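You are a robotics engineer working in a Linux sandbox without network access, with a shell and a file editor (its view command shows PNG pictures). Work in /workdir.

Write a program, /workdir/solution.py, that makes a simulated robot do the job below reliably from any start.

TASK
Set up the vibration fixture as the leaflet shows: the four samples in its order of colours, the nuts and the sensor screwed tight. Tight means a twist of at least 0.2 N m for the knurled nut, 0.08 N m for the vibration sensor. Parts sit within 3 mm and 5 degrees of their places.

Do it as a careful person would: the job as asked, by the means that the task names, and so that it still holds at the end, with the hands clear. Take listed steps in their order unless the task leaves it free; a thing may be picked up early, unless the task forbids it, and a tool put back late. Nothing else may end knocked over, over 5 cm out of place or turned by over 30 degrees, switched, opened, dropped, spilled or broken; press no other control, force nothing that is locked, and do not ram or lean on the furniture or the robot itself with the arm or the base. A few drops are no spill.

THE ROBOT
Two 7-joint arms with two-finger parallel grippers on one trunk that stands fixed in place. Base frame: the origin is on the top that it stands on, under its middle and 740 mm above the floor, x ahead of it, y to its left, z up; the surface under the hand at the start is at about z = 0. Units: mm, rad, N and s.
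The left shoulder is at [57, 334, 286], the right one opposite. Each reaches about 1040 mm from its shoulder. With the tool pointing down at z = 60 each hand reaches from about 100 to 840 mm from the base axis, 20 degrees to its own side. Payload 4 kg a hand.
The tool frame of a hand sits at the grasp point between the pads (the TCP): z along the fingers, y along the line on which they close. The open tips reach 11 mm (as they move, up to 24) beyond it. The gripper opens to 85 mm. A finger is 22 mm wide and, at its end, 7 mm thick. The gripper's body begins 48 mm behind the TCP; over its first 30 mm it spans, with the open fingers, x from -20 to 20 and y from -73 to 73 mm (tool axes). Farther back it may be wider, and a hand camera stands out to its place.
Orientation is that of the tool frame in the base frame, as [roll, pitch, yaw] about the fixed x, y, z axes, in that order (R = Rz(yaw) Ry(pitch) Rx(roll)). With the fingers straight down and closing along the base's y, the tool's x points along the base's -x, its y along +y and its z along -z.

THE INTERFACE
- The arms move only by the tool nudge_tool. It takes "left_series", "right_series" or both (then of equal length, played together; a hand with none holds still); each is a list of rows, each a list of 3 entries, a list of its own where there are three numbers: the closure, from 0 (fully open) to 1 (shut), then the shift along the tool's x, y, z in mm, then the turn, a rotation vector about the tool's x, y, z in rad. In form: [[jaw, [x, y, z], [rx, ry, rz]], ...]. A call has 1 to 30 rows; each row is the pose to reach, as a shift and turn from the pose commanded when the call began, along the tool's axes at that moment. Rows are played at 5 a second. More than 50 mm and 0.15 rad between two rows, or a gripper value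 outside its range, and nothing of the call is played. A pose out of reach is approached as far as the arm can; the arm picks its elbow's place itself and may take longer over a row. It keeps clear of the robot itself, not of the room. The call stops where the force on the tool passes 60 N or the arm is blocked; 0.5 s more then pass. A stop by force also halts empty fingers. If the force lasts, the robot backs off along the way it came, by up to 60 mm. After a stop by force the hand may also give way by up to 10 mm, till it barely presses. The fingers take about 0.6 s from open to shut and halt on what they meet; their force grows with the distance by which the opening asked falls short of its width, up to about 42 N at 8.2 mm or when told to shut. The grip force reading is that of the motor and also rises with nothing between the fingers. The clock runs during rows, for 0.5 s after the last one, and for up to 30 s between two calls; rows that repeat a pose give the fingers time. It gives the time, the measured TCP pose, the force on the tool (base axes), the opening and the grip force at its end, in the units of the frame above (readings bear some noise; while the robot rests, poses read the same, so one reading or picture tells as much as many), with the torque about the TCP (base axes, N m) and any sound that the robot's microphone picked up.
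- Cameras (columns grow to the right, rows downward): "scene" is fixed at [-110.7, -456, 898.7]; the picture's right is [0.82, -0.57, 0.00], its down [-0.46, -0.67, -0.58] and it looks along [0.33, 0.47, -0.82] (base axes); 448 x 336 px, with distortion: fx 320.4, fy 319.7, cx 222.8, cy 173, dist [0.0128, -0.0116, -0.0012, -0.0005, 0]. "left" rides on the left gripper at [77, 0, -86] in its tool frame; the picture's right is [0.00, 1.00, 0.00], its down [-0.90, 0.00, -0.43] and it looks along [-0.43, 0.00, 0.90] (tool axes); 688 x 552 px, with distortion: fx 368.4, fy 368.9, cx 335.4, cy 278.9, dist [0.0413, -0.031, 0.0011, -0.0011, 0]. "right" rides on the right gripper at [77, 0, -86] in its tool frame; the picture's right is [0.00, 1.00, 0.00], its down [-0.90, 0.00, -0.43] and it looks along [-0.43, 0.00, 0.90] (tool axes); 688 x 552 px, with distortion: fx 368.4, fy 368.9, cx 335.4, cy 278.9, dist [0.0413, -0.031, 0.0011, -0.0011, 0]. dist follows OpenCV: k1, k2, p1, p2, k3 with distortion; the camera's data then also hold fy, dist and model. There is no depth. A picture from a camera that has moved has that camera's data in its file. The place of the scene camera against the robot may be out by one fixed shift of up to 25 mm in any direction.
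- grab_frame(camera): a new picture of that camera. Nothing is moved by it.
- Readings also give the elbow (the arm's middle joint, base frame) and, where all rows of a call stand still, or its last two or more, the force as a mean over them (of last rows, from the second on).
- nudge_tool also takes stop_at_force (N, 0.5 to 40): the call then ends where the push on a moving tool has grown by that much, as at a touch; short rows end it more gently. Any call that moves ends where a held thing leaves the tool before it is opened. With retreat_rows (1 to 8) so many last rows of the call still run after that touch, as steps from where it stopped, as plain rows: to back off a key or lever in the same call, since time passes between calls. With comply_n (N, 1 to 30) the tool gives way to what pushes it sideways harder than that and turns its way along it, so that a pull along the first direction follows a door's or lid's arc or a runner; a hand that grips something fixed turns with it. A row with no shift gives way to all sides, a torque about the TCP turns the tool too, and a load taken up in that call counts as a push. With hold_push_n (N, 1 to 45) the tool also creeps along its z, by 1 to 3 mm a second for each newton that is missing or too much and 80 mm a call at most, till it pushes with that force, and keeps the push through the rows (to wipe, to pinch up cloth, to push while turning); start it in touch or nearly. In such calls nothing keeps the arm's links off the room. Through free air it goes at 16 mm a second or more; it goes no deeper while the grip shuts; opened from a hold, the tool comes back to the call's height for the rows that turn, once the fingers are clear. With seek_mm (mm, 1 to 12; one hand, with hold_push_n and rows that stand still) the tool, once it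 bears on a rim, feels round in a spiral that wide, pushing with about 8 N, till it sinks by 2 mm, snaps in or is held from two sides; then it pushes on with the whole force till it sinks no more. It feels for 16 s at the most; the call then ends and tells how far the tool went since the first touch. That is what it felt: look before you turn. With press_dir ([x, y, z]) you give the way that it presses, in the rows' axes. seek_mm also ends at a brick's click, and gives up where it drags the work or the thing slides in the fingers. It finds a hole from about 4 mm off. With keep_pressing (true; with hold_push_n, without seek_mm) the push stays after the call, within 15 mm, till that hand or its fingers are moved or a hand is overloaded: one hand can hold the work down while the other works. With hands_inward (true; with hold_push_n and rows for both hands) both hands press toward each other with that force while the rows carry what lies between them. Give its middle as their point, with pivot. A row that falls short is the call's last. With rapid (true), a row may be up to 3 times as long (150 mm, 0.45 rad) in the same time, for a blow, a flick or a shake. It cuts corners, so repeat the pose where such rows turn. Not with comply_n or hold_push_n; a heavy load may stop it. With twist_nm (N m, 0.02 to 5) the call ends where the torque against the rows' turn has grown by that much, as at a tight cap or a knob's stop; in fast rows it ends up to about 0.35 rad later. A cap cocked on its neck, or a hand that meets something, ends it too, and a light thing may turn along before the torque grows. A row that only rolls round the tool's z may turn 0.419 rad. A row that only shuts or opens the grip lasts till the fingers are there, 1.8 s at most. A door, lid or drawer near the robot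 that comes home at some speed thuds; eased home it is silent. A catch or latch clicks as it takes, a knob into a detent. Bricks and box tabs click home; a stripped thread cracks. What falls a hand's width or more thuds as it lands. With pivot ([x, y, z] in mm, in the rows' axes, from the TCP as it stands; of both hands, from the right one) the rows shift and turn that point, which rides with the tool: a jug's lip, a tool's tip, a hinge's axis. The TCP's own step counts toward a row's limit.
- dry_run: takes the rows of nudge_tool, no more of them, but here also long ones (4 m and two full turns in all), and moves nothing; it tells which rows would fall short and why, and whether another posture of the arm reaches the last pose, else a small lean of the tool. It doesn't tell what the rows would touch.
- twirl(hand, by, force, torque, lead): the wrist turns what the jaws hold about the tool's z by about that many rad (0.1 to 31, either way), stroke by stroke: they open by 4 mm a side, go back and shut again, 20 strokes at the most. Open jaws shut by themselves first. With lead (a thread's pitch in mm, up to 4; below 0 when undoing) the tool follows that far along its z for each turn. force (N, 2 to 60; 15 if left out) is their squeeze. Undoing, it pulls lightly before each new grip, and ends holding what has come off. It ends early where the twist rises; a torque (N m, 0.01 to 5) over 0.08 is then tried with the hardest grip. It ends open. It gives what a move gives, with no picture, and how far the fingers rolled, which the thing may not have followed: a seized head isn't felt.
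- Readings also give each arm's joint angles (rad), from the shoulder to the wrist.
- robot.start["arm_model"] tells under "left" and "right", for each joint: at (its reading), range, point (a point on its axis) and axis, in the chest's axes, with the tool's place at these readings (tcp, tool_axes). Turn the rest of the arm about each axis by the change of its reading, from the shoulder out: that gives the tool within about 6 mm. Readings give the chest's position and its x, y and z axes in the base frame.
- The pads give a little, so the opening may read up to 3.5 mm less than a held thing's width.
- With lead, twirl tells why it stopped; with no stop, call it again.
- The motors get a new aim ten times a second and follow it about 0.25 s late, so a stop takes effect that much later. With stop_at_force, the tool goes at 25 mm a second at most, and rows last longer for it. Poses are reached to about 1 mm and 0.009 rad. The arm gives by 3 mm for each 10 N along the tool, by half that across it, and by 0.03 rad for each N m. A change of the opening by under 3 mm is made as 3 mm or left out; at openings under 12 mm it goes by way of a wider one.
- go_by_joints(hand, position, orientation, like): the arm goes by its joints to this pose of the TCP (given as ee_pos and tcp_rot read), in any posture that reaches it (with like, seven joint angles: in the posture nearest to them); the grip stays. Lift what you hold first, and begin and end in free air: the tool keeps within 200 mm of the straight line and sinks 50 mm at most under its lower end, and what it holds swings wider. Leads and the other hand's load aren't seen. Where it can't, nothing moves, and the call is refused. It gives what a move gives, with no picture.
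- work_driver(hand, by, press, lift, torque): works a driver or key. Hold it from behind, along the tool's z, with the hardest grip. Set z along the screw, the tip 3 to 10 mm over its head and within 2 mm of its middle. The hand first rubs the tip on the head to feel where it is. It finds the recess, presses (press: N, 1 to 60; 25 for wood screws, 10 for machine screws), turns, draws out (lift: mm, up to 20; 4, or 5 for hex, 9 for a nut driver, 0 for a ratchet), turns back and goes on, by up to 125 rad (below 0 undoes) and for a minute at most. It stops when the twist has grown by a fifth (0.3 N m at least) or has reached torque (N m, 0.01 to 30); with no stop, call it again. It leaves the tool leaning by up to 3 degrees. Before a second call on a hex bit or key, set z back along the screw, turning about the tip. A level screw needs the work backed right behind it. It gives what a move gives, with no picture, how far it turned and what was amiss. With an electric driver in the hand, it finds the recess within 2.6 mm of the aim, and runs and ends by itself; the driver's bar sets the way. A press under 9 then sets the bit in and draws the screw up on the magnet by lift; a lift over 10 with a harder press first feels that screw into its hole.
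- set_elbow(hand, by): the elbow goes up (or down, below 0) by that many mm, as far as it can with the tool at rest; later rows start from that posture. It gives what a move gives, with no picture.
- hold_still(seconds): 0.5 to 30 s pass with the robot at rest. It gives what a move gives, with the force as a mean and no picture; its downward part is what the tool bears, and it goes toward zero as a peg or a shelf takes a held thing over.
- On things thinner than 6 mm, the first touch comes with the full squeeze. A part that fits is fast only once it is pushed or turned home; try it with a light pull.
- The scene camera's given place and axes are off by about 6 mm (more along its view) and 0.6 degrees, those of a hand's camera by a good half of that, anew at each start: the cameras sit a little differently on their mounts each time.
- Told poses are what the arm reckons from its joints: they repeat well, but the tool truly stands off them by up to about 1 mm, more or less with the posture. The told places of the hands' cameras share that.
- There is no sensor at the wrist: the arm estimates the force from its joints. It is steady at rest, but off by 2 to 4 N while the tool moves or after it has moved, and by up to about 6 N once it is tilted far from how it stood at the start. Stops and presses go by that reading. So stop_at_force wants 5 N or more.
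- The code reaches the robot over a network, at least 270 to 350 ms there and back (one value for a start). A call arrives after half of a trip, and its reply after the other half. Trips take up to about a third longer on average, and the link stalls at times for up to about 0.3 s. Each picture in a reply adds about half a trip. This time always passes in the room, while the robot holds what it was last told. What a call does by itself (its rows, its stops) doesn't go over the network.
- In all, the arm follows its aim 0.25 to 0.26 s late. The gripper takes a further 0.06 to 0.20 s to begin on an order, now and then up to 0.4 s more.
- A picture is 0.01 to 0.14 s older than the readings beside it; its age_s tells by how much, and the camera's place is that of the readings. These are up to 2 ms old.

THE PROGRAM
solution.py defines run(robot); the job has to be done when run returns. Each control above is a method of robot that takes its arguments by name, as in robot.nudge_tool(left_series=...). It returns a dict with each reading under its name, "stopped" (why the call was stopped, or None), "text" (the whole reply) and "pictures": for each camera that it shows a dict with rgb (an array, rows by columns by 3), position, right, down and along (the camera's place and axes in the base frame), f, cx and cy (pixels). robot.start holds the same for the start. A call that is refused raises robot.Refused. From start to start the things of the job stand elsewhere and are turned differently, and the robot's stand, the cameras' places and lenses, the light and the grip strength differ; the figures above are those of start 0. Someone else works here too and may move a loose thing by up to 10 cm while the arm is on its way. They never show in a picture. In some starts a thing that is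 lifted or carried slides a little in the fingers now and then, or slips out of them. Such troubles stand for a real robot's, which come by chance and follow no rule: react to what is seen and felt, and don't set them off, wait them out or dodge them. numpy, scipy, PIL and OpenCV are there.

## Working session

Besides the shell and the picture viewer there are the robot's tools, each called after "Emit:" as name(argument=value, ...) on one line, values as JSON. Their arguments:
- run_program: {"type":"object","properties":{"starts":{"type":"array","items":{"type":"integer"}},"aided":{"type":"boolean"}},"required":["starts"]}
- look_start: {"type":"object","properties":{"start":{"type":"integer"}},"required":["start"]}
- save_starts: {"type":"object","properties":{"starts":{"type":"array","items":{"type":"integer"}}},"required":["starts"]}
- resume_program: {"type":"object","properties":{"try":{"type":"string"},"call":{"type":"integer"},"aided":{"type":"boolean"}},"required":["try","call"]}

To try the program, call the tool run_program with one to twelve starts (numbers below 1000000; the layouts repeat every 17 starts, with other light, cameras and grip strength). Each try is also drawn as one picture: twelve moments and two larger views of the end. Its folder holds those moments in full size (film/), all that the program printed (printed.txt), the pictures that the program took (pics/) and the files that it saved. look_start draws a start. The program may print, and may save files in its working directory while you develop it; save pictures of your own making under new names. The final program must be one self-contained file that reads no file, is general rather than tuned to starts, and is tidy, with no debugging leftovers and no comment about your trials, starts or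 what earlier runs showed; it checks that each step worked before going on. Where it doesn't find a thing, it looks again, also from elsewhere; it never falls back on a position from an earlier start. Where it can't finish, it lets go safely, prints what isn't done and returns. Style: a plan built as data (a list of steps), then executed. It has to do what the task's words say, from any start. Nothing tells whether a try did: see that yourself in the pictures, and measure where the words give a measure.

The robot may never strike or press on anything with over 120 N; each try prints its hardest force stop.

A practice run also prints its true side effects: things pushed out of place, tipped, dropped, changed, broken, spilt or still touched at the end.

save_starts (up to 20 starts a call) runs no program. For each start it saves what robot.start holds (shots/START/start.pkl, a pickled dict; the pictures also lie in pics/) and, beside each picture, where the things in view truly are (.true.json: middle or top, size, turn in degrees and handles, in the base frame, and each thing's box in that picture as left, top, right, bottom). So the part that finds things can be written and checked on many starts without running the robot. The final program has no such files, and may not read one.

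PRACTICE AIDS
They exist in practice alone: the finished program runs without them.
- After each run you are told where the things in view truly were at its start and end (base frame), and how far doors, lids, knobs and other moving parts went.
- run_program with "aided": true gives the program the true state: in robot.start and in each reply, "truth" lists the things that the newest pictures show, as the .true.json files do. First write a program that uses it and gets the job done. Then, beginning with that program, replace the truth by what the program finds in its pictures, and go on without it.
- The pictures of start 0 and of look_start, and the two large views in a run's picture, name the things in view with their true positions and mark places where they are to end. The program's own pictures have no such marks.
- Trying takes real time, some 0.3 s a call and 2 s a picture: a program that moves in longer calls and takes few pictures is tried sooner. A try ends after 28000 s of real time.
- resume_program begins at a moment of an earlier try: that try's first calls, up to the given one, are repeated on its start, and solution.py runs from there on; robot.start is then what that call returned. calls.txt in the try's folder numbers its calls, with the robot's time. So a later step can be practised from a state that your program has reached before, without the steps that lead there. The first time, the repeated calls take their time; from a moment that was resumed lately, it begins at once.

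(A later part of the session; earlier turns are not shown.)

```bash
cd /workdir && cat dev/src/g_cell.py dev/src/h_handling.py
```

```text
# ---------------------------------------------------------------------------------------------
# The workplace, as far as it is known
# ---------------------------------------------------------------------------------------------

# In the plate's frame: the table's free top and the partitions round it.
TABLE_AREA = np.array(((-400, -600), (400, 600)))
PARTITIONS = [box((398, -620, -20), (460, 620, 330)), box((135, -900, -20), (185, -598, 330)),
              box((-600, -1500, -20), (460, -650, 300))]
UNSEEN = box((-400, -900, 0), (1200, 900, 345))


class Cell:
    """The robot with what it has seen of the plate, the leaflet and the parts."""

    def __init__(self, robot):
        self.robot, self.reading = robot, robot.start
        self.arms = {side: Arm(self, side) for side in SIDE}
        self.plate = self.leaflet = self.holder = None
        self.parts = all_parts()
        self.working = None

    def call(self, control, **arguments):
        try:
            reply = getattr(self.robot, control)(**arguments)
        except self.robot.Refused as refusal:
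            raise Trouble(f"{control} was refused: {refusal}") from refusal
        if "left_ee_pos" in reply:
            self.reading = reply
        return reply

    def walls(self):
        boxes = [] if self.plate is None else placed(self.plate, PARTITIONS)
        return boxes + ([] if self.leaflet is None else placed(self.leaflet, LEAFLET_STAND))

    def screens(self):
        """The fixed things that may hide a part from the camera."""
        return self.walls() + ([] if self.plate is None else placed(self.plate, PLATE.boxes))

    def part_boxes(self, but=()):
        boxes = [one for part in self.parts if part not in but and part.pose is not None for one in part.boxes()]
        return boxes + ([] if self.holder is None else placed(self.holder, HOLDER.boxes))

    def obstacles(self, but=()):
        return self.screens() + self.part_boxes(but) + [UNSEEN] * (self.leaflet is None)

    def on_table(self, points, margin=0.0):
        local = apply(inv(self.plate), points)[..., :2]
        return ((local > TABLE_AREA[0] + margin) & (local < TABLE_AREA[1] - margin)).all(-1)

    def table_points(self):
        (front, right), (back, left) = TABLE_AREA
        points = apply(self.plate, np.mgrid[front + 30:back:40, right + 30:left:40, -8:-7].reshape(3, -1).T)
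        solid = self.screens() + MAST[:1] + column("left") + column("right")
        return points[clearance(points[:, None], 10.0, solid) > 0]

    def view_of(self, point, distance, arms=None, unlike=(), along=(0, 0, -1)):
        """A picture of the point, by the hand that gets it most easily, from a side not used in `unlike`."""
        choices = []
        for arm in arms or self.arms.values():
            tools, cost = arm.view_choices(point, distance, along)
            for view in unlike:
                if view.arm is arm and norm(view.eye - point) < 2 * distance:
                    cost += 3 * np.exp(-norm(turn_of(inv(view.tool) @ tools), axis=1) ** 2)
            cost += 1.0 * (arm is not self.working)
            choices += [(cost[index], arm, tools[index]) for index in np.argsort(cost)[:3] if np.isfinite(cost[index])]
        for _, arm, tool in sorted(choices, key=lambda choice: choice[0]):
            with suppress(NoWay):
                arm.travel(tool)
                return arm.look()
        raise NoWay(f"no hand gets a view of {np.round(point)}")

    # Finding the bearings

    def find_plate(self):
        views = []
        for x, y in ((280, 0), (260, -130), (280, 130), (380, 0), (200, 0), (280, 0)):
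            view = self.view_of(np.array((x, y, 0.0)), 520, unlike=views)
            views.append(view)
            sight = view.sight(PLATE_TOP)
            for point in patches(view, sight, "grey", PLATE_TOP, 110):
                if 100 < point[0] < 520 and abs(point[1]) < 350:
                    score, pose = best_match(view, sight, PLATE, shift(z=PLATE_TOP), point, np.arange(-6, 7) / 5, 90)
                    pose, support = fit_edges([view], PLATE, pose, (5, 5, 0, 0, 0, 0.04))
                    if score > 0.7 and support > 0.5:
                        self.plate = pose
                        return views
        raise Trouble("the plate is nowhere to be seen")

    def find_leaflet(self, views):
        for _ in range(5):
            pose, score = leaflet_behind(views[-1], self.plate)
            if score > 0.7:
                self.leaflet = fit_edges(views[-1:], LEAFLET, pose, (4, 6, 0, 0, 0, 0.02))[0]
                return
            views.append(self.view_of(apply(self.plate, [(180, 80, 0)])[0], 520, unlike=views))
        raise Trouble("the leaflet is nowhere to be seen")

    def calibrate_camera(self, arm):
        views, sightings = [], []
        for distance, aside in ((300, 60), (300, -60), (220, 0), (220, 30), (280, -30), (240, 0), (300, 0), (220, 0)):
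            view = self.view_of(apply(self.plate, [(-25, aside, 0)])[0], distance, [arm], views)
            views.append(view)
            points, pixels = plate_dots(view, fit_edges([view], PLATE, self.plate, (3, 3, 2, 0, 0, 0.015))[0])
            if len(points) >= 10:
                sightings.append((view, points, pixels))
            if len(sightings) >= 5:
                arm.mount, self.plate, error = calibrate(sightings, self.plate)
                if error < 0.4:
                    return views
        raise Trouble(f"the {arm.side} camera could not be calibrated")

    def read_leaflet(self, views):
        """The order of the colours, from the leaflet's view from above."""
        for _ in range(5):
            panel = apply(self.leaflet @ LEANING, [(0, PANEL_AT[0], PANEL_AT[1] - 10)])[0]
            views.append(self.view_of(panel, 270, unlike=views[-1:], along=self.leaflet[:3, :3] @ (0.7, 0, -0.7)))
            self.leaflet = fit_edges(views, LEAFLET, self.leaflet, (3, 4, 0, 0, 0, 0.015))[0]
            order = colour_order(views[-1], self.leaflet)
            if order:
                return order
        raise Trouble("the order of the colours can't be read from the leaflet")

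    # Finding the parts

    def lost(self):
        held = [arm.load for arm in self.arms.values()]
        return [part for part in self.parts if part.pose is None and part not in held]

    def scan(self, points, distance, views):
        """Adds views, each of the place where most of the points are still unseen, till all are seen."""
        weights = np.ones(len(points))
        nearness = np.exp(-norm(points[:, None] - points, axis=2) ** 2 / (0.35 * distance) ** 2)

        def tick_off(view):
            close = norm(points - view.eye, axis=1) < 1.35 * distance
            weights[close & view.shows(points, self.screens(), border=25)] *= 0.05

        for view in views:
            tick_off(view)
        while (weights > 0.3).any():
            index = np.argmax(nearness @ np.where(weights > 0.3, weights, 0) * (weights > 0.3))
            with suppress(NoWay):
                views.append(self.view_of(points[index], distance, unlike=views))
                tick_off(views[-1])
            weights[norm(points - points[index], axis=1) < 60] *= 0.25

    def evidence(self, views, part, pose):
        """Fits the part to the nearest views that show it. Gives how sure the find is, and the pose."""
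        shape, screens = part.seen_as, self.screens() + self.part_boxes(but=[part])
        skin = apply(pose, shape.skin)
        views = [view for view in views if view.shows(skin, screens).mean() > 0.5]
        views = sorted(views, key=lambda view: norm(view.eye - origin(pose)))[:3]
        if not views:
            return 0.0, pose
        distances = np.array([norm(view.eye - origin(pose)) for view in views])
        turn = 3 / shape.radius * (len(part.turns(pose)) > 1)
        pose, support = fit_edges(views, shape, pose, (3, 3, 0, 0, 0, turn), about(z=heading(pose))[:3, :3], screens)
        scores = [match(view, view.sight(origin(pose)[2], screens), shape, pose, 2, 0.5)[0] for view in views]
        return (np.average(scores, weights=distances ** -4) + support) / 2 * (support > 0.35), pose

    def finds(self, views, sights, part):
        """The places where the views seem to show such a part, with how sure each is."""
        shape, found = part.seen_as, []
        for rest in part.rests[:None if part.handled else 1]:
            taken = []
            for view, sight in zip(views, sights):
                for point in patches(view, sight, part.look, origin(rest)[2], 22):
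                    if self.on_table(point[None], 5)[0] and clearance(point[None], 0.0, taken) > 4:
                        score, pose = best_match(view, sight, shape, rest, point, part.turns(rest), 0.9 * shape.radius)
                        sure, pose = self.evidence(views, part, pose) if score > 0.45 else (0.0, pose)
                        if sure > 0.55:
                            found.append((sure, part.name, pose))
                        if sure > 0.75:
                            taken += placed(pose, shape.boxes)
        return found

    def spot(self, views):
        """Looks for the lost parts in these views. The steel ones look alike, so they vie for the places."""
        for _, group in itertools.groupby(self.lost(), key=lambda part: part.look == "steel" or part.name):
            group = list(group)
            sights = [view.sight(10, self.screens() + self.part_boxes()) for view in views]
            kinds = {part.name: part for part in sorted(group, key=lambda part: part.handled)}
            finds = [find for part in kinds.values() for find in self.finds(views, sights, part)]
            for sure, name, pose in sorted(finds, key=lambda find: -find[0]):
                part = next((part for part in group if part.name == name and part.pose is None), None)
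                if part and clearance(apply(pose, part.shape.skin), 0.0, self.part_boxes()) > -3:
                    part.pose, part.doubtful = pose, sure < 0.72

    def search(self, points, distance, views):
        """Looks over these points for the lost parts, and from close by at what it is in doubt about."""
        self.scan(points, distance, views)
        self.spot(views)
        visited = []
        for _ in range(4):
            doubted = [part for part in self.parts if part.pose is not None and part.doubtful
                       and all(norm(origin(part.pose) - point) > 20 for point in visited)]
            for part in doubted:
                visited.append(origin(part.pose))
                with suppress(NoWay):
                    views.append(self.view_of(origin(part.pose), 130 + 1.4 * max(part.shape.radius, 50)))
            if not doubted:
                break
            for part in doubted:
                part.pose = None
            self.spot(views)
        for part in self.parts:
            part.doubtful = False

    def search_nearby(self, views=()):
        """Looks for the parts that have gone from their places, round where they were."""
        places = [part.last_seen for part in self.lost() if part.last_seen is not None]
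        if places:
            points = self.table_points()
            self.search(points[norm(points[:, None] - places, axis=2).min(1) < 135], 330, list(views))
        for part in self.parts:
            part.last_seen = None

    def at_hand(self, name):
        """The loose parts of this kind. If none is known, the table is searched for them."""
        for distance in (440, 320, None):
            parts = [part for part in self.parts if part.name == name and not part.fitted and part.pose is not None]
            if parts:
                return parts
            if distance:
                self.search(self.table_points(), distance, [])
        raise Trouble(f"no {name} is to be found")

    def review(self, view, target):
        """Takes the target's pose afresh from a close view, and looks whether its neighbours are still there."""
        for part in self.parts:
            if part is target or part.pose is None or part.fitted or gap(part.pose, target.pose)[0] > 220:
                continue
            screens = self.screens() + self.part_boxes(but=[part])
            if view.shows(apply(part.pose, part.seen_as.skin), screens).mean() > 0.8:
                if match(view, view.sight(origin(part.pose)[2], screens), part.seen_as, part.pose, 10)[0] < 0.2:
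                    part.lose()
        sight = view.sight(origin(target.pose)[2], self.screens() + self.part_boxes(but=[target]))
        rest = moved_to(target.pose, origin(target.pose) * (0, 0, 1))
        slid = best_match(view, sight, target.seen_as, rest, origin(target.pose), target.turns(rest), 12)[1]
        sure, pose = max((self.evidence([view], target, pose) for pose in (target.pose, slid)), key=lambda one: one[0])
        if sure > 0.55:
            target.pose = pose
        else:
            target.lose()


# ---------------------------------------------------------------------------------------------
# Choosing grips
# ---------------------------------------------------------------------------------------------

Reach = namedtuple("Reach", "cost like opening")
Reach.__doc__ = "How an arm gets at a part in some grip: the turn of the part that it counts on, and how wide it opens."
Move = namedtuple("Move", "cost arm grip stop", defaults=(np.inf, None, None, None))
Move.__doc__ = "A way to take a part, with the pose to put it down in if it can't go to its seat at once."
REGRIP_COST = 6.0


def way_out(tool):
    """From a part on the table: straight up, then back along the fingers."""
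    return [tool, shift(z=20) @ tool, shift(z=20) @ tool @ shift(z=-45)]


def reaches(arm, part, pose, grips, way, things, margins):
    """The best Reach for each of the grips in which the arm can follow its way from the part at this pose."""
    things, found = things + arm.robot_around(), {}
    open_centres, open_radii = hand_balls(FULL_OPENING)
    for grip in grips:
        tools = pose @ part.likes @ inv(grip.hold)
        hands = [hand_balls(grip.width + margin) for margin in margins]
        usable = (tools[:, 2, 2] < -0.38) & ((apply(tools, hands[-1][0])[..., 2] - hands[-1][1]).min(1) > 1)
        if not usable.any():
            continue
        likes, tools = part.likes[usable], tools[usable]
        ways = np.stack(way(tools), 1)
        cost = grip.cost + 0.15 * arm.roll_to(tools) + arm.strain(ways.reshape(-1, 4, 4)).reshape(len(tools), -1).max(1)
        for tool in part.failed:
            near = inv(tool) @ tools
            cost += 4 * ((norm(origin(near), axis=1) < 20) & (norm(turn_of(near), axis=1) < 0.3))
        dense = np.concatenate((ways, (ways[:, 1:] + ways[:, :-1]) / 2), 1)
        when_open = clearance(apply(ways[:, -1], open_centres), open_radii, things, 12.0) - 3
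        for extra, (margin, (centres, radii)) in enumerate(zip(margins, hands)):
            balls = apply(dense, centres)
            room = np.minimum(clearance(balls, radii, things, 9.0).min(1), when_open)
            clear = (room > 1.5) & ((balls[..., 2] - radii).min((1, 2)) > 1)
            total = np.where(clear, cost + extra + 3 * (1 - room / 9) ** 2, np.inf)
            if total.min() < (found[grip].cost if grip in found else np.inf):
                found[grip] = Reach(total.min(), likes[total.argmin()], grip.width + margin)
    return found


def on_table(arm, part, pose, grips):
    return reaches(arm, part, pose, grips, way_out, arm.cell.obstacles(but=[part]), (15, 8))


def at_seat(arm, part, seat):
    """The grips that fit a part are made to pass close by the samples, so these are left out of account."""
    samples = [other for other in arm.cell.parts if other.fitted and "sample" in other.name]
    return reaches(arm, part, arm.cell.plate @ seat.pose, [grip for grip in part.grips if grip.fits], seat.way,
                   arm.cell.obstacles(but=[part, *samples]), (5,))


def cheapest(starts, ends):
    """The best Move between two places, from the arms' reaches at each."""
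    return min((Move(starts[arm][grip].cost + ends[arm][grip].cost + 0.7 * (arm is not arm.cell.working), arm, grip)
                for arm in starts for grip in starts[arm] if grip in ends[arm]), key=lambda move: move.cost, default=Move())


def free_poses(cell, part, rests):
    """For one open place on the table after another, the ways in which the part could lie there."""
    points, things = cell.table_points(), cell.obstacles(but=[part]) + MAST + column("left") + column("right")
    room = clearance(points[:, None], 0.0, things, 200.0)
    cost = norm(points - origin(cell.plate), axis=1) - 4 * room.clip(max=110) + 2 * (190 - points[:, 0]).clip(0)
    cost[(room < 40) | ~cell.on_table(points, part.shape.radius + 60)] = np.inf
    while np.isfinite(cost.min()):
        spot = points[cost.argmin()]
        poses = [shift(*spot[:2]) @ about(z=yaw) @ rest for rest in rests
                 for yaw in part.turns(rest)[::1 + len(part.turns(rest)) // 7]]
        yield [pose for pose in poses if clearance(apply(pose, part.shape.skin), 0.0, things) > 15]
        cost[norm(points - spot, axis=1) < 90] = np.inf


def by_stops(cell, part, starts, ends):
    """The first Move of the best way to the seat on which the part is put down and taken anew, up to three times."""
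    grips = {arm: {*sorted(found, key=lambda grip: found[grip].cost)[:4], *ends[arm],
                   *(grip for grip in part.grips if grip.cost < 1 or part.handled and grip.cost < 2)}
             for arm, found in starts.items()}
    rests = [rest for rest in part.rests if origin(rest)[2] < 30]
    poses, stops, best = [], [], Move()
    for count, more in enumerate(itertools.islice(free_poses(cell, part, rests), 12), 1):
        poses += more
        stops += [{arm: on_table(arm, part, pose, grips[arm]) for arm in starts} for pose in more]
        onward = np.array([cheapest(stop, ends).cost for stop in stops])
        hops = np.array([[cheapest(stop, other).cost for other in stops] for stop in stops]) + REGRIP_COST
        for _ in range(2 * bool(stops)):
            onward = np.minimum(onward, (hops + onward).min(1))
        for pose, stop, rest_of_way in zip(poses, stops, onward):
            move = cheapest(starts, stop)
            if move.cost + REGRIP_COST + rest_of_way < best.cost:
                best = move._replace(cost=move.cost + REGRIP_COST + rest_of_way, stop=pose)
        if count >= 2 and best.cost < 5 * count:
            break
    return best


def next_move(cell, seat):
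    """The part to take for this seat, and how."""
    options = []
    for part in cell.at_hand(seat.kind):
        starts = {arm: on_table(arm, part, part.pose, part.grips) for arm in cell.arms.values()}
        ends = {arm: at_seat(arm, part, seat) for arm in starts}
        if any(starts.values()) and any(ends.values()):
            options.append((cheapest(starts, ends), part, starts, ends))
    for move, part, starts, ends in sorted(options, key=lambda option: option[0].cost):
        if move.cost > REGRIP_COST + 5:
            move = min(move, by_stops(cell, part, starts, ends), key=lambda move: move.cost)
        if move.arm:
            return part, move
    raise NoWay(f"no hand can get at the {seat.kind}")


# ---------------------------------------------------------------------------------------------
# Taking parts and putting them down
# ---------------------------------------------------------------------------------------------

TOUCH = 7.0
SLIDES = [shift(x, 0, z) @ about(y=pitch) for x in (0, -6, 6, -13, 13) for z in (0, 6) for pitch in (0, -0.15, 0.15)]


def holds(arm, grip):
    return -4.5 < arm.opening - grip.width < 2.5


def between_fingers(view, part, hold, slides):
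    """The part's pose in the tool frame, sought near `hold`, or None."""
    found = []
    for slide in slides:
        guess = view.tool @ moved_to(slide @ hold, origin(hold) + origin(slide))
        found.append(fit_edges([view], part.seen_as, guess, (2, 1, 1.2, 0.004, 0.04, 0.01), view.tool[:3, :3]))
        if found[0][1] > 0.62:
            break
    pose, support = max(found, key=lambda one: one[1])
    return inv(view.tool) @ pose if support > 0.45 else None


def look_at_load(arm):
    """Finds how the held part sits in the fingers now. Gives the view."""
    if not holds(arm, arm.grip):
        raise Trouble(f"the {arm.load.name} does not sit in the fingers")
    view = arm.look()
    hold = between_fingers(view, arm.load, arm.hold, SLIDES)
    if hold is None:
        raise Trouble(f"the {arm.load.name} can't be made out in the fingers")
    arm.hold = hold
    return view


def approach(arm, part, grip):
    """Brings the hand over the part and makes sure of its pose. Gives the grip's pose and the opening for it."""
    cell, seen = arm.cell, False
    for _ in range(5):
        reach = on_table(arm, part, part.pose, [grip]).get(grip)
        if reach is None:
            raise Trouble(f"the {part.name} can't be taken as planned")
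        low, above, hover = way_out(part.pose @ reach.like @ inv(grip.hold))
        distance, angle = gap(arm.tool, hover)
        if seen and distance < 10 and angle < 0.3:
            return low, reach.opening
        try:
            arm.travel(hover, above, low)
        except NoWay:
            part.failed.append(low)
            raise
        view, known = arm.look(), cell.lost()
        cell.review(view, part)
        seen = cell.lost() == known
        if not seen:
            cell.search_nearby([view])
        if part.pose is None or gap(part.pose @ reach.like @ inv(grip.hold), low)[0] > 15:
            raise Trouble(f"the {part.name} is no longer where it was")
    raise Trouble(f"the {part.name} does not stay put")


def take(arm, part, grip):
    tool, opening = approach(arm, part, grip)
    low, above, hover = way_out(tool)
    arm.set_opening(opening)
    arm.line(hover, above, step=15.0, stop_at_force=TOUCH + 3)
    blocked = arm.line(low, step=5.0, stop_at_force=TOUCH + 3)
    hold = None if blocked else between_fingers(arm.look(), part, inv(arm.tool) @ part.pose, SLIDES[:1])
    if hold is not None and gap(hold, grip.hold)[0] < 5:
        arm.set_opening(0)
    if arm.closure < 1 or not holds(arm, grip):
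        arm.set_opening(opening)
        part.failed.append(low)
        part.lose()
        raise Trouble(f"the {part.name} was not between the fingers as it should be")
    if part.seen_as is not part.shape:
        arm.cell.holder, part.seen_as = part.pose, part.shape
    arm.load, arm.grip, arm.hold = part, grip, shift(*(origin(hold) - origin(grip.hold)) * (1, 0, 1)) @ grip.hold
    part.pose, part.handled, part.failed = None, True, []
    arm.line(above, hover, step=12.0)
    look_at_load(arm)


def let_go(arm, opening):
    part, arm.load = arm.load, None
    part.pose = arm.tool @ arm.hold
    arm.set_opening(opening)


def back_off(arm):
    """Takes the empty hand away from whatever it is at, and opens it."""
    if origin(arm.tool)[2] < 125:
        with suppress(NoWay):
            arm.line(*way_out(arm.aim)[1:], step=12.0)
    if arm.closure:
        arm.set_opening(FULL_OPENING)


def put_down(arm, pose):
    part, grip = arm.load, arm.grip
    reach = on_table(arm, part, pose, [grip]).get(grip)
    if reach is None:
        raise NoWay(f"the {part.name} can't be put down as planned")
    arm.travel(*way_out(pose @ reach.like @ inv(arm.hold))[::-1])
    look_at_load(arm)
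    low, above, hover = way_out(pose @ reach.like @ inv(arm.hold))
    arm.line(hover, above, step=15.0)
    arm.line(shift(z=-1) @ low, step=5.0, stop_at_force=TOUCH)
    let_go(arm, reach.opening)
    part.pose = pose
    back_off(arm)


def put_aside(arm):
    """Puts the held part down on the first open place where that can be done."""
    part = arm.load
    for rests in (part.rests[:1], part.rests[1:]):
        for poses in itertools.islice(free_poses(arm.cell, part, [rest for rest in rests if origin(rest)[2] < 30]), 8):
            found = [(reach.cost, pose) for pose in poses for reach in on_table(arm, part, pose, [arm.grip]).values()]
            if found:
                with suppress(NoWay):
                    return put_down(arm, min(found, key=lambda one: one[0])[1])
    raise NoWay(f"there is no place to put the {part.name} down")


def fetch(cell, seat):
    """Gets a part for the seat into a hand, in a grip in which it can be fitted. Gives the arm."""
    for _ in range(4):
        if any(part.last_seen is not None for part in cell.lost()):
            cell.search_nearby()
        part, move = next_move(cell, seat)
        take(move.arm, part, move.grip)
        if move.stop is None:
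            return move.arm
        put_down(move.arm, move.stop)
    raise Trouble(f"the {seat.kind} does not come into a good grip")


def recover(cell):
    """After a mishap: leaves the hands empty, open and clear."""
    for arm in cell.arms.values():
        if arm.load is not None:
            arm.set_opening(0)
            if arm.opening < 1.5:
                arm.load.last_seen, arm.load = origin(arm.tool @ arm.hold), None
            else:
                arm.rise(130)
                put_aside(arm)
        if arm is cell.working:
            back_off(arm)
```

```bash
cd /workdir && cat dev/src/i_job.py; cat dev/src/d_vision.py
```

```text
# ---------------------------------------------------------------------------------------------
# Fitting parts
# ---------------------------------------------------------------------------------------------

@dataclass(eq=False)
class Seat:
    """A part's place on the fixture."""
    kind: str
    pose: np.ndarray            # in the plate's frame
    depth: float                # how far above its place the part first meets the fixture
    pitch: float = 0.0          # of its thread
    torque: float = 0.0
    base: "Seat" = None         # the part that it sits on, if that is a better guide than the plate
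    part: Part = None

    def way(self, tool):
        """The poses that the tool goes through, from the seat outwards."""
        turned_on = [tool @ about(z=angle) for angle in (1.6, 0.8) if self.pitch]
        return [*turned_on, tool, shift(z=self.depth + 20) @ tool]


def seat_in(view, seat):
    """The seat's pose as this very picture shows it."""
    arm, cell = view.arm, view.arm.cell
    screens = [] if arm.load is None else placed(view.tool @ arm.hold, arm.load.shape.boxes)
    base = seat.base and seat.base.part
    plate, support = fit_edges([view], PLATE, cell.plate, (1.2, 1.2, 0.6, 0.003, 0.003, 0.008), cell.plate[:3, :3],
                               screens + cell.part_boxes())
    plate = plate if support > 0.4 else cell.plate
    if base:
        pose, support = fit_edges([view], base.shape, plate @ seat.base.pose, (0.4, 0.4, 0.1, 0, 0, 0.02),
                                  screens=screens + cell.part_boxes(but=[base]))
        plate = pose @ inv(seat.base.pose) if support > 0.4 else plate
    return plate @ seat.pose


def offset_from_seat(view, seat, guess, spread):
    """Finds the seat's part near `guess`, a pose relative to the seat. Gives the seat's pose and that offset."""
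    cell, home = view.arm.cell, seat_in(view, seat)
    pose, support = fit_edges([view], seat.part.shape, home @ guess, spread, home[:3, :3],
                              cell.screens() + cell.part_boxes(but=[seat.part]))
    if support < 0.4:
        raise Trouble(f"the {seat.kind} can't be seen in its place")
    return home, inv(home) @ pose


def line_up(arm, seat, like):
    """Brings the held part just over its seat. Gives the tool's pose with the part at home."""
    for attempt in range(4):
        home = seat_in(look_at_load(arm), seat) @ like @ inv(arm.hold)
        distance, angle = gap(arm.hold, arm.grip.hold)
        if distance > 6 or angle > 0.2:
            raise Trouble(f"the {seat.kind} has slid in the fingers")
        error = (origin(home) - origin(arm.tool))[:2]
        arm.line(shift(z=seat.depth + 3) @ home, step=8.0)
        if attempt and norm(error) < 1:
            break
    return home


def bring(cell, seat):
    """Brings a part to just over the seat. Gives the arm, and the turn of the part that it counts on."""
    arm = fetch(cell, seat)
    like = at_seat(arm, arm.load, seat)[arm.grip].like
    arm.travel(*seat.way(cell.plate @ seat.pose @ like @ inv(arm.hold))[::-1])
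    return arm, like


def leave(arm, seat):
    """Takes the open hand up from the seat and checks that the part is in it."""
    arm.rise(135)
    arm.set_opening(FULL_OPENING)
    guess = inv(arm.cell.plate @ seat.pose) @ seat.part.pose
    _, offset = offset_from_seat(arm.look(), seat, guess, (1.5, 1.5, 0.7, 0.01, 0.01, 0.01))
    if gap(guess, offset)[0] > 2.5:
        raise Trouble(f"the {seat.kind} is not in its place")
    seat.part.fitted = True


def put_in(cell, seat):
    arm, like = bring(cell, seat)
    for attempt in range(6):
        home = line_up(arm, seat, like)
        aside = shift(*RANDOM.normal(0, 0.5 * (attempt > 1), 2))
        arm.line(shift(z=seat.depth - 3) @ aside @ home, shift(z=-1.5) @ home, step=3.0, stop_at_force=TOUCH)
        if origin(arm.tool)[2] - origin(home)[2] < 2:
            break
        arm.line(shift(z=seat.depth + 8) @ home, step=6.0)
    else:
        raise Trouble(f"the {seat.kind} does not go home")
    seat.part = arm.load
    let_go(arm, arm.grip.width + 5)
    seat.part.pose = cell.plate @ seat.pose @ like
    leave(arm, seat)


# ---------------------------------------------------------------------------------------------
# Screwing
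# ---------------------------------------------------------------------------------------------

class Screwing:
    """A hand at a threaded part. Heights are above the seat; angles count clockwise from the hand's first pose."""

    def __init__(self, arm, seat, home, height):
        self.arm, self.seat, self.height, self.angle = arm, seat, height, 0.0
        self.axis, self.hold = origin(home), next(grip for grip in seat.part.grips if grip.fits)
        self.yaw = station(arm.aim)[3]
        angles = np.arange(-22, 23) * 0.2
        tools = np.array([self.tool(angle, 0) for angle in angles])
        centres, radii = hand_balls(self.hold.width + 9)
        around = [part for part in arm.cell.parts if part.fitted] + [seat.part]
        things = arm.cell.walls() + arm.cell.part_boxes(but=around) + arm.robot_around(at_rest=False)
        rolls = np.unwrap(postures(arm.side, tools)[0][:, len(SWIVELS) // 2, 6])
        rolls += arm.read("joint angles")[6] - rolls[22]
        barred = angles[(clearance(apply(tools, centres), radii, things) < 6) | (np.abs(rolls) > 2.3)]
        self.last = min(barred[barred > 0], default=4.6) - 0.2
        self.first = max(max(barred[barred < 0], default=-4.6) + 0.2, self.last - 4.2)

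    def tool(self, angle, height):
        above = height + origin(inv(self.hold.hold))[2]
        return shift(*self.axis) @ shift(z=above) @ pointing_down(self.yaw - angle)

    def roll(self, goal, sink, **options):
        count = int(abs(goal - self.angle) / 0.38) + 1
        shares = np.r_[np.arange(1, count + 1) / count, 1]
        stopped = self.arm.play(np.array([self.tool(self.angle + share * (goal - self.angle), self.height - share * sink)
                                          for share in shares]), **options)
        self.angle = goal + wrap(self.yaw - station(self.arm.tool)[3] - goal) if stopped else goal
        self.height -= sink
        return stopped

    def wind_back(self):
        self.arm.set_opening(self.hold.width + 9)
        self.arm.line(self.tool(self.angle, self.height))
        self.roll(self.first, 0)

    def stroke(self, most):
        """Turns the part on by one stroke, and by `most` mm at the most."""
        angle = min(self.last - self.angle, 2 * PI * most / self.seat.pitch)
        self.arm.set_opening(self.hold.width - 3)
        stopped = self.roll(self.angle + angle, angle * self.seat.pitch / (2 * PI), twist_nm=0.15)
        self.wind_back()
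        return stopped

    def measure(self):
        home, offset = offset_from_seat(self.arm.look(), self.seat, shift(z=self.height), (0.1, 0.1, 1.5, 0, 0, 0))
        self.axis, self.height = origin(home), origin(offset)[2]
        self.seat.part.pose = self.arm.cell.plate @ self.seat.pose @ shift(z=self.height)

    def run_down(self, gap_left):
        for _ in range(12):
            self.measure()
            goal = max(gap_left, self.height - 3)
            if self.height < gap_left + 0.15:
                return
            while self.height > goal + 0.05:
                self.stroke(self.height - goal)
        raise Trouble(f"the {self.seat.kind} does not run down its thread")


def screw_on(cell, seat):
    """Starts the part on its thread and runs it down to just short of its seat."""
    arm, like = bring(cell, seat)
    home = line_up(arm, seat, like)
    arm.line(shift(z=seat.depth - 3) @ home, step=1.5, stop_at_force=TOUCH)
    seat.part, start = arm.load, arm.aim
    axis = home @ arm.hold
    hand = Screwing(arm, seat, axis, seat.depth)
    angles = np.linspace(0, hand.last, int(hand.last / 0.14) + 2)
    arm.play(np.array([shift(*origin(axis)) @ shift(z=-1 - angle * seat.pitch / (2 * PI)) @ about(z=-angle)
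                       @ shift(*-origin(axis)) @ start for angle in angles]))
    hand.angle = hand.last
    let_go(arm, arm.grip.width + 9)
    hand.wind_back()
    hand.run_down(0.6)
    leave(arm, seat)


def tighten(cell, seat):
    part = seat.part
    grip = next(grip for grip in part.grips if grip.fits)
    found = {arm: at_seat(arm, part, seat) for arm in cell.arms.values()}
    arm = cheapest(found, found).arm
    height = origin(inv(cell.plate @ seat.pose) @ part.pose)[2]
    tool = cell.plate @ seat.pose @ shift(z=height) @ found[arm][grip].like @ inv(grip.hold)
    arm.travel(shift(z=35) @ tool, tool)
    arm.set_opening(grip.width + 12)
    hand = Screwing(arm, seat, cell.plate @ seat.pose, height)
    hand.measure()
    if arm.line(hand.tool(0, hand.height + 20), hand.tool(0, hand.height), step=5.0, stop_at_force=TOUCH + 3):
        raise Trouble(f"the fingers met something on their way to the {seat.kind}")
    for _ in range(8):
        hand.wind_back()
        hand.measure()
        reply = arm.skill("twirl", by=min(hand.last - hand.first, 3.0), force=20, torque=seat.torque, lead=seat.pitch)
        hand.angle = hand.first + 1.5 + wrap(hand.yaw - station(arm.tool)[3] - hand.first - 1.5)
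        if reply["stopped"] or "twist" in reply["text"] or "torque" in reply["text"]:
            break
    else:
        raise Trouble(f"the {seat.kind} does not come tight")
    arm.set_opening(grip.width + 9)
    hand.measure()
    leave(arm, seat)


# ---------------------------------------------------------------------------------------------
# The job
# ---------------------------------------------------------------------------------------------

def plan(colours):
    """The leaflet's steps, each an action and the seat that it is about. A bar rocks on the samples,
    so both of its nuts are run down before either is tightened."""
    rows = (STUD_U, -STUD_U)
    saddles = [Seat("saddle", shift(u, 0, 10) @ ASIDE, STUD_TOP) for u in rows]
    samples = [Seat(f"{colour} sample", shift(0, v, 22.7), 22) for colour, v in zip(colours, VEES)]
    bars = [Seat("bar", shift(u, 0, 37.7) @ ASIDE, STUD_TOP - 31.7) for u in rows]
    nuts = [Seat("nut", shift(u, v, 51.2), STUD_TOP - 43.7, pitch=1.5, torque=0.35) for u, v in STUDS]
    block_seat = Seat("block", shift(*BLOCK_AT, 10) @ ASIDE, 12)
    sensor_seat = Seat("sensor", shift(*BLOCK_AT, 33), 7, pitch=1.0, torque=0.15, base=block_seat)
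    tag_seat = Seat("tag", shift(*SLOT_AT, 22.5) @ ASIDE, 15)
    return [*((put_in, seat) for seat in saddles + samples + bars),
            *((screw_on, seat) for seat in nuts),
            *((tighten, seat) for seat in nuts),
            (put_in, block_seat), (screw_on, sensor_seat), (tighten, sensor_seat), (put_in, tag_seat)]


def get_bearings(cell):
    """Finds the plate, calibrates the cameras, reads the leaflet and finds the parts. Gives the colours' order."""
    for arm in cell.arms.values():
        arm.rise(385)
    views = cell.find_plate()
    cell.find_leaflet(views)
    for arm in sorted(cell.arms.values(), key=lambda arm: arm.parked):
        views += cell.calibrate_camera(arm)
    colours = cell.read_leaflet(views)
    cell.search(cell.table_points(), 440, views)
    return colours


def carry_out(cell, action, seat):
    for tries_left in range(5, -1, -1):
        try:
            return action(cell, seat)
        except Trouble as trouble:
            print(f"{seat.kind}: {trouble}")
            recover(cell)
            if not tries_left:
                raise


# ---------------------------------------------------------------------------------------------
# Pictures
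# ---------------------------------------------------------------------------------------------

# Ranges of lightness, warmth and greenness, each as the logarithm of a ratio to the table's.
MATERIALS = {
    "table": ((-0.5, -0.07, -0.04), (0.5, 0.07, 0.04)),
    "grey": ((-0.9, -0.5, -0.15), (3, -0.1, 0.06)),
    "steel": ((-1.0, -0.5, -0.15), (3, -0.08, 0.06)),
    "white": ((-0.15, -0.4, -0.15), (3, -0.08, 0.06)),
    "black": ((-5, -0.6, -0.2), (-0.6, -0.04, 0.1)),
    "red": ((-5, 0.4, -2), (3, 3, -0.25)),
    "blue": ((-1.6, -3, -0.4), (3, -0.55, 0.2)),
    "green": ((-5, -3, 0.25), (3, -0.2, 2)),
    "gold": ((-5, 0.25, 0.06), (3, 3, 0.36)),
    "yellow": ((-5, 0.3, 0.2), (3, 3, 2)),
}


class View:
    """A picture from a hand camera, with the place of the camera and of what blocks its sight."""

    def __init__(self, picture, arm, tool, opening, screens):
        self.rgb, self.arm, self.tool = picture["rgb"], arm, tool
        self.told = np.eye(4)
        self.told[:3] = np.c_[picture["right"], picture["down"], picture["along"], picture["position"]]
        self.focal = np.array((picture["f"], picture.get("fy", picture["f"])))
        self.centre = np.array((picture["cx"], picture["cy"]))
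        self.distortion = np.array(picture.get("dist", np.zeros(5)), float)
        self.screens = placed(tool, finger_boxes(opening)) + screens
        self.tones = cv2.GaussianBlur(np.log(self.rgb.astype(np.float32) + 25), (0, 0), 0.7)

    @property
    def camera(self):
        return self.told @ self.arm.mount

    @property
    def eye(self):
        return origin(self.camera)

    def project(self, points, camera=None):
        camera = self.camera if camera is None else camera
        local = (points - origin(camera)) @ camera[:3, :3]
        depth = np.maximum(local[..., 2], 1e-3)
        x, y = np.clip(local[..., 0] / depth, -1.3, 1.3), np.clip(local[..., 1] / depth, -1.3, 1.3)
        k1, k2, p1, p2, k3 = self.distortion
        r2 = x * x + y * y
        scale = 1 + r2 * (k1 + r2 * (k2 + r2 * k3))
        bent = (x * scale + 2 * p1 * x * y + p2 * (r2 + 2 * x * x), y * scale + p1 * (r2 + 2 * y * y) + 2 * p2 * x * y)
        return np.stack(bent, -1) * self.focal + self.centre

    def on_level(self, pixels, height):
        """Where the rays through these pixels meet a level plane."""
        matrix = np.r_[np.c_[np.diag(self.focal), self.centre], [(0, 0, 1)]]
        flat = cv2.undistortPoints(np.asarray(pixels, np.float32).reshape(-1, 1, 2), matrix, self.distortion)[:, 0]
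        rays = np.c_[flat, np.ones(len(flat))] @ self.camera[:3, :3].T
        return self.eye + rays * ((height - self.eye[2]) / np.minimum(rays[:, 2:], -0.02))

    def shows(self, points, screens=(), border=3):
        pixels = self.project(points)
        inside = (pixels > border).all(1) & (pixels < np.array(self.rgb.shape[1::-1]) - 1 - border).all(1)
        inside[inside] = ~hidden(self.eye, points[inside], self.screens + list(screens), 0.3)
        return inside

    def sight(self, height, screens=()):
        """A mask of the pixels in which the level at this height is not blocked."""
        rows, columns = self.rgb.shape[:2]
        grid = np.mgrid[1.5:columns:4, 1.5:rows:4].T
        points = self.on_level(grid.reshape(-1, 2), height)
        free = ~hidden(self.eye, points, self.screens + list(screens), 1.0)
        return cv2.resize(free.reshape(grid.shape[:2]).astype(np.float32), (columns, rows))

    @cached_property
    def colours(self):
        """Lightness, warmth and greenness of each pixel, against those of the table near it."""
        tones = cv2.GaussianBlur(np.log(self.rgb.astype(np.float32) + 12), (0, 0), 1.0)
        colours = tones @ np.array(((1 / 3, 1, -0.5), (1 / 3, 0, 1), (1 / 3, -1, -0.5)), np.float32)
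        if self.arm.table_colour is None:
            samples = colours[self.sight(0) > 0.9][::7]
            typical = samples[np.argsort(samples[:, 1])[int(0.75 * len(samples))]]
            for _ in range(4):
                typical = np.median(samples[(np.abs(samples - typical) < (0.5, 0.07, 0.04)).all(1)], axis=0)
            self.arm.table_colour = typical
        colours -= self.arm.table_colour
        table = cv2.inRange(colours, *MATERIALS["table"]) / np.float32(255)
        overall = (table * colours[..., 0]).sum() / (table.sum() + 100)
        nearby = [cv2.blur(image, (61, 61)) for image in (table * colours[..., 0], table)]
        colours[..., 0] -= (nearby[0] + 0.05 * overall) / (nearby[1] + 0.05)
        return colours

    @cached_property
    def materials(self):
        return {name: cv2.inRange(self.colours, *span) / np.float32(255) for name, span in MATERIALS.items()}


def read_at(image, pixels):
    """The image's values at an array (rows, columns, 2) of pixel positions."""
    return cv2.remap(image, pixels.astype(np.float32), None, cv2.INTER_LINEAR, borderMode=cv2.BORDER_REPLICATE)


def edge_profiles(view, shape, pose, axes, reach, screens):
    """For each edge point in view: the contrast along its normal, in half pixels, and the
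    pixels by which a shift or turn of the thing about the axes moves it along that normal."""
    points, directions = shape.outline(apply(inv(pose), [view.eye])[0])
    points, directions = apply(pose, points), directions @ pose[:3, :3].T
    shown = view.shows(points, screens)
    points, directions = points[shown], directions[shown]
    if not len(points):
        return np.zeros((0, 4 * reach + 1)), np.zeros((0, 6))
    pixels = view.project(points)
    tangent = view.project(points + 0.1 * directions) - pixels
    tangent /= norm(tangent, axis=1, keepdims=True) + 1e-9
    normal = tangent[:, ::-1] * (1, -1)
    steps = np.arange(-2 * reach - 1, 2 * reach + 2)[:, None] / 2
    line = pixels[:, None] + steps * normal[:, None]
    tones = sum(read_at(view.tones, line + side * tangent[:, None]) for side in (-1.2, 0, 1.2)) / 3
    change = tones[:, 2:] - tones[:, :-2]
    contrast = np.sqrt(change.mean(-1) ** 2 + 4 * change.var(-1))
    motions = [np.broadcast_to(axis, points.shape) for axis in axes.T]
    motions += [np.cross(axis, points - origin(pose)) for axis in axes.T]
    rates = [((view.project(points + 0.002 * motion) - pixels) * normal).sum(1) / 0.002 for motion in motions]
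    return contrast, np.array(rates).T


def fit_edges(views, shape, pose, spread, axes=np.eye(3), screens=()):
    """Lays the shape's edges onto those in the pictures. The spread says how far the pose may be
    off, along and about the axes. Gives the pose and the share of edge points that found an edge,
    with those counted apart that fix the pose along the first axis and along the second."""
    spread, total, support = np.array(spread, float), np.zeros(6), 0.0
    for reach in (14, 4, 3):
        found = [edge_profiles(view, shape, pose, axes, reach, screens) for view in views]
        contrast, rates = (np.vstack(part) for part in zip(*found))
        if len(rates) < 15:
            return pose, 0.0
        rates, strength = rates * spread, contrast / (contrast + 0.06)
        offsets = np.arange(-2 * reach, 2 * reach + 1) / 2
        step = best_guess(strength, rates, reach) if reach > 5 else np.zeros(6)
        left, middle, right = contrast[:, :-2], contrast[:, 1:-1], contrast[:, 2:]
        peaks = np.where((middle >= left) & (middle > right), strength[:, 1:-1], 0)
        places = offsets[1:-1] + 0.25 * (left - right) / np.minimum(left - 2 * middle + right, -1e-9)
        rows = np.arange(len(rates))
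        for width in (1.5, 1.0, 0.7, 0.7):
            liking = peaks ** 2 * np.exp(-0.5 * ((places - (rates @ step)[:, None]) / width) ** 2)
            best = liking.argmax(1)
            weighted = rates.T * liking[rows, best]
            step = np.linalg.solve(weighted @ rates + np.eye(6), weighted @ places[rows, best].clip(-reach, reach) - total)
        bearing = np.c_[np.ones(len(rates)), rates[:, :2] ** 2 + 1e-9]
        shares = (liking[rows, best] > 0.07) @ bearing / bearing.sum(0)
        support = (shares[0] + shares.min()) / 2
        total += step
        move = step * spread
        pose = moved_to(frame(turn=axes @ move[3:]) @ pose, origin(pose) + axes @ move[:3])
    return pose, support


def best_guess(strength, rates, reach):
    """The step, in units of the spread, that puts the most contrast under the edge points."""
    smooth = cv2.GaussianBlur(strength.astype(np.float32), (7, 1), 1.5) ** 2
    smooth = np.pad(smooth, ((0, 0), (1, 1)), constant_values=np.median(smooth))
    picked = RANDOM.permutation(len(rates))[:250]
    guesses = RANDOM.normal(0, 1, (2500, 6)) * RANDOM.choice((0.3, 1), (2500, 1))
    for scatter in (0.3, 0.15, 0.07, 0):
        columns = np.clip(np.rint(2 * (guesses @ rates[picked].T + reach)).astype(int) + 1, 0, smooth.shape[1] - 1)
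        score = smooth[picked, columns].mean(1) * (1 - 0.004 * (guesses ** 2).sum(1))
        leaders = guesses[np.argsort(-score)[:30]]
        guesses = np.vstack((leaders, np.repeat(leaders, 30, 0) + RANDOM.normal(0, scatter, (900, 6))))
    return leaders[0]


def silhouettes(view, shape, pose):
    """The material and the outline in the picture of each piece of the shape, the lowest first,
    and the outlines of the holes that show."""
    def drawn(points):
        return cv2.convexHull(view.project(points).astype(np.float32))[:, 0]

    solids = sorted(shape.solids, key=lambda solid: apply(pose, solid.points)[:, 2].max())
    pieces = [(solid.look, solid.coloured(pose, view.eye)) for solid in solids]
    eye = apply(inv(pose), [view.eye])[0]
    return ([(look, drawn(points)) for look, points in pieces if look and len(points)],
            [drawn(apply(pose, rim)) for rim, facing in shape.rims if (eye - rim[0]) @ facing > 0])


def cut_out(image, corner, scale, size):
    matrix = scale * np.c_[np.eye(2), -corner]
    return cv2.warpAffine(image, matrix, tuple(int(length) for length in size), flags=cv2.INTER_LINEAR)


def match(view, sight, shape, pose, slack, least_shown=0.75):
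    """Slides the shape's silhouette over the picture by up to `slack` mm. Gives how well its
    materials fill it and end at its rim (1 at best), and the pose where they do so best."""
    pieces, holes = silhouettes(view, shape, pose)
    if not pieces:
        return 0.0, pose
    corners = np.vstack([outline for _, outline in pieces])
    scale = min(1.0, 80 / np.ptp(corners, axis=0).max())
    hull = cv2.convexHull(corners)
    rim = max(2, round(scale * cv2.contourArea(hull) / (cv2.arcLength(hull, True) + 1)))
    corner = corners.min(0) - (rim + 2) / scale
    size = np.ceil(scale * np.ptp(corners, axis=0)).astype(int) + 2 * rim + 5
    looks = list({look for look, _ in pieces})
    labels = np.zeros(size[::-1], np.uint8)
    for label, outline in [(looks.index(look) + 1, outline) for look, outline in pieces] + [(0, one) for one in holes]:
        cv2.fillConvexPoly(labels, np.rint(16 * scale * (outline - corner)).astype(np.int32), label, shift=4)
    body = (labels > 0).astype(np.uint8)
    outside = 1 - cv2.dilate(body, np.ones((3, 3)))
    slide = int(scale * slack * view.focal[0] / norm(view.eye - origin(pose)))
    window = partial(cut_out, corner=corner - slide / scale, scale=scale, size=size + 2 * slide)
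    free, gain, weights = window(sight), 0.0, np.zeros(labels.shape, np.float32)
    for index, look in enumerate(looks, 1):
        inside = (labels == index).astype(np.uint8)
        around = cv2.dilate(inside, cv2.getStructuringElement(cv2.MORPH_ELLIPSE, (2 * rim + 3,) * 2)) * outside
        weight = 1 / np.sqrt(inside.sum() + 10)
        weights += weight * inside
        gain += weight * cv2.matchTemplate(window(view.materials[look]) * free, np.float32(inside - 0.6 * around),
                                           cv2.TM_CCORR)
    score = gain / np.maximum(cv2.matchTemplate(free, weights, cv2.TM_CCORR), least_shown * weights.sum() + 1e-6)
    _, best, _, place = cv2.minMaxLoc(score)
    pixel = view.project(origin(pose))
    start, end = view.on_level([pixel, pixel + (np.array(place) - slide) / scale], origin(pose)[2])
    return best, shift(*(end - start)) @ pose


def patches(view, sight, look, height, size):
    """Points at this height where the picture shows the material over about this size."""
    pixels = size * view.focal[0] / (view.eye[2] - height)
    density = cv2.GaussianBlur(view.materials[look] * sight, (0, 0), np.clip(pixels / 4, 1.5, 20))
    density += 1e-4 * RANDOM.random(density.shape, np.float32)
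    peaks = (density > 0.4) & (density == cv2.dilate(density, np.ones((int(1.5 * pixels) | 1,) * 2)))
    return view.on_level(np.argwhere(peaks)[:, ::-1], height) if peaks.any() else np.zeros((0, 3))


def best_match(view, sight, shape, rest, point, turns, slack):
    """The best match of a shape that lies in the pose `rest`, turned, near this point."""
    def tried(centre, yaws, slack):
        poses = [shift(*centre[:2]) @ about(z=yaw) @ rest for yaw in yaws]
        found = [(*match(view, sight, shape, pose, slack), yaw) for pose, yaw in zip(poses, yaws)]
        return max(found, key=lambda one: one[0])

    score, pose, yaw = tried(point, turns, slack)
    if score > 0.2:
        step = turns[1] - turns[0] if len(turns) > 1 else 0.0
        score, pose, yaw = tried(origin(pose), np.unique(yaw + step * np.arange(-3, 4) / 4), 0.3 * slack)
    return score, pose


def dark_dots(view):
    """The middles of the small dark spots in the picture."""
    grey = cv2.cvtColor(view.rgb, cv2.COLOR_RGB2GRAY).astype(np.float32)
    ground = cv2.morphologyEx(cv2.GaussianBlur(grey, (0, 0), 0.8), cv2.MORPH_CLOSE,
                              cv2.getStructuringElement(cv2.MORPH_ELLIPSE, (17, 17)))
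    darkness = 1 - grey / (ground + 1)
    stats = cv2.connectedComponentsWithStats(((darkness > 0.22) & (ground > 60)).astype(np.uint8))[2]
    middles = [(-99, -99)]
    for x, y, width, height, area in stats[1:]:
        if area > max(4, 0.5 * width * height) and max(width, height) < 16 and min(x, y) > 2:
            moments = cv2.moments(np.clip(darkness[y - 2:y + height + 2, x - 2:x + width + 2] - 0.1, 0, 1))
            middles.append((x - 2 + moments["m10"] / moments["m00"], y - 2 + moments["m01"] / moments["m00"]))
    return np.array(middles)


def plate_dots(view, plate, screens=()):
    """The plate's holes that the picture shows, in the plate's frame, and their pixels."""
    dots, points = dark_dots(view), apply(plate, PLATE_DOTS)
    offsets = dots - view.project(points)[:, None]
    shown = view.shows(points, screens, border=10)
    near = offsets[shown][norm(offsets[shown], axis=2) < 8 * view.focal[0] / norm(view.eye - origin(plate))]
    misses = [norm(offsets - common, axis=2) for common in near] or [norm(offsets, axis=2)]
    miss = min(misses, key=lambda one: one.min(1).clip(0, 3).sum())
    paired = shown & (miss.min(1) < 3)
    return PLATE_DOTS[paired], dots[miss.argmin(1)[paired]]


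def calibrate(sightings, plate):
    """From views of the plate's holes: how the camera sits on its mount, and the plate's pose."""
    spread = np.array((4, 4, 7, 0.01, 0.01, 0.01, 20, 20, 0.1, 0.002, 0.002, 0.1))

    def poses(values):
        values = values * spread
        return frame(values[:3], values[3:6]), plate @ frame(values[6:9], values[9:])

    def errors(values):
        mount, pose = poses(values)
        return np.concatenate([(view.project(apply(pose, points), view.told @ mount) - pixels).ravel() / 0.5
                               for view, points, pixels in sightings] + [values])

    solution = least_squares(errors, np.zeros(12), loss="soft_l1")
    return *poses(solution.x), 0.5 * np.median(np.abs(solution.fun[:-12]))


def leaflet_behind(view, plate):
    """The pose that best puts the leaflet's lower edge between paper and table, and how well it does."""
    along = np.linspace(-204, 204, 24)
    probes = [(3, y, 5) for y in along] + [(-9, y, 0) for y in along] + [(0, y, 0) for y in (-222, 222)]
    grid = np.mgrid[110:280:4, -100:260:7, -0.24:0.25:0.02].reshape(3, -1).T
    poses = plate @ frame(np.c_[grid[:, :2], np.full(len(grid), -PLATE_TOP)], grid[:, 2:] * (0, 0, 1))
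    columns, rows = np.rint(view.project(apply(poses, probes))).astype(int).T
    paper, table = (cv2.blur(view.materials[look], (3, 3))[rows.clip(0, view.rgb.shape[0] - 1),
                                                           columns.clip(0, view.rgb.shape[1] - 1)].T
                    for look in ("white", "table"))
    score = 0.85 * (paper[:, :24] * table[:, 24:48]).mean(1) + 0.15 * table[:, 48:].mean(1)
    return poses[score.argmax()], score.max()


def colour_order(view, leaflet):
    """The samples' colours from left to right in the leaflet's view from above, or None if unclear."""
    up, left = np.mgrid[-25:25:0.5, -60:60:0.5]
    points = apply(leaflet @ LEANING, np.stack((0 * up, left + PANEL_AT[0], up + PANEL_AT[1]), -1).reshape(-1, 3))
    pixels = view.project(points).reshape(*up.shape, 2)
    shares = {look: read_at(view.materials[look], pixels) for look in ("gold", "red", "blue", "green")}
    bars = shares.pop("gold")
    if bars.mean() < 0.06 or not view.shows(points[::20]).all():
        return None
    shares["white"] = 1 - sum(shares.values())
    up, left = up - np.average(up, weights=bars), left - np.average(left, weights=bars)
    collars = [(np.abs(up) < 3.5) & (np.abs(left - PANEL_SCALE * vee) < 3) for vee in VEES]
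    order = [max(shares, key=lambda look: shares[look][collar].mean()) for collar in collars]
    clear = all(shares[look][collar].mean() > 0.6 for look, collar in zip(order, collars))
    return order if clear and len(set(order)) == len(VEES) else None
```

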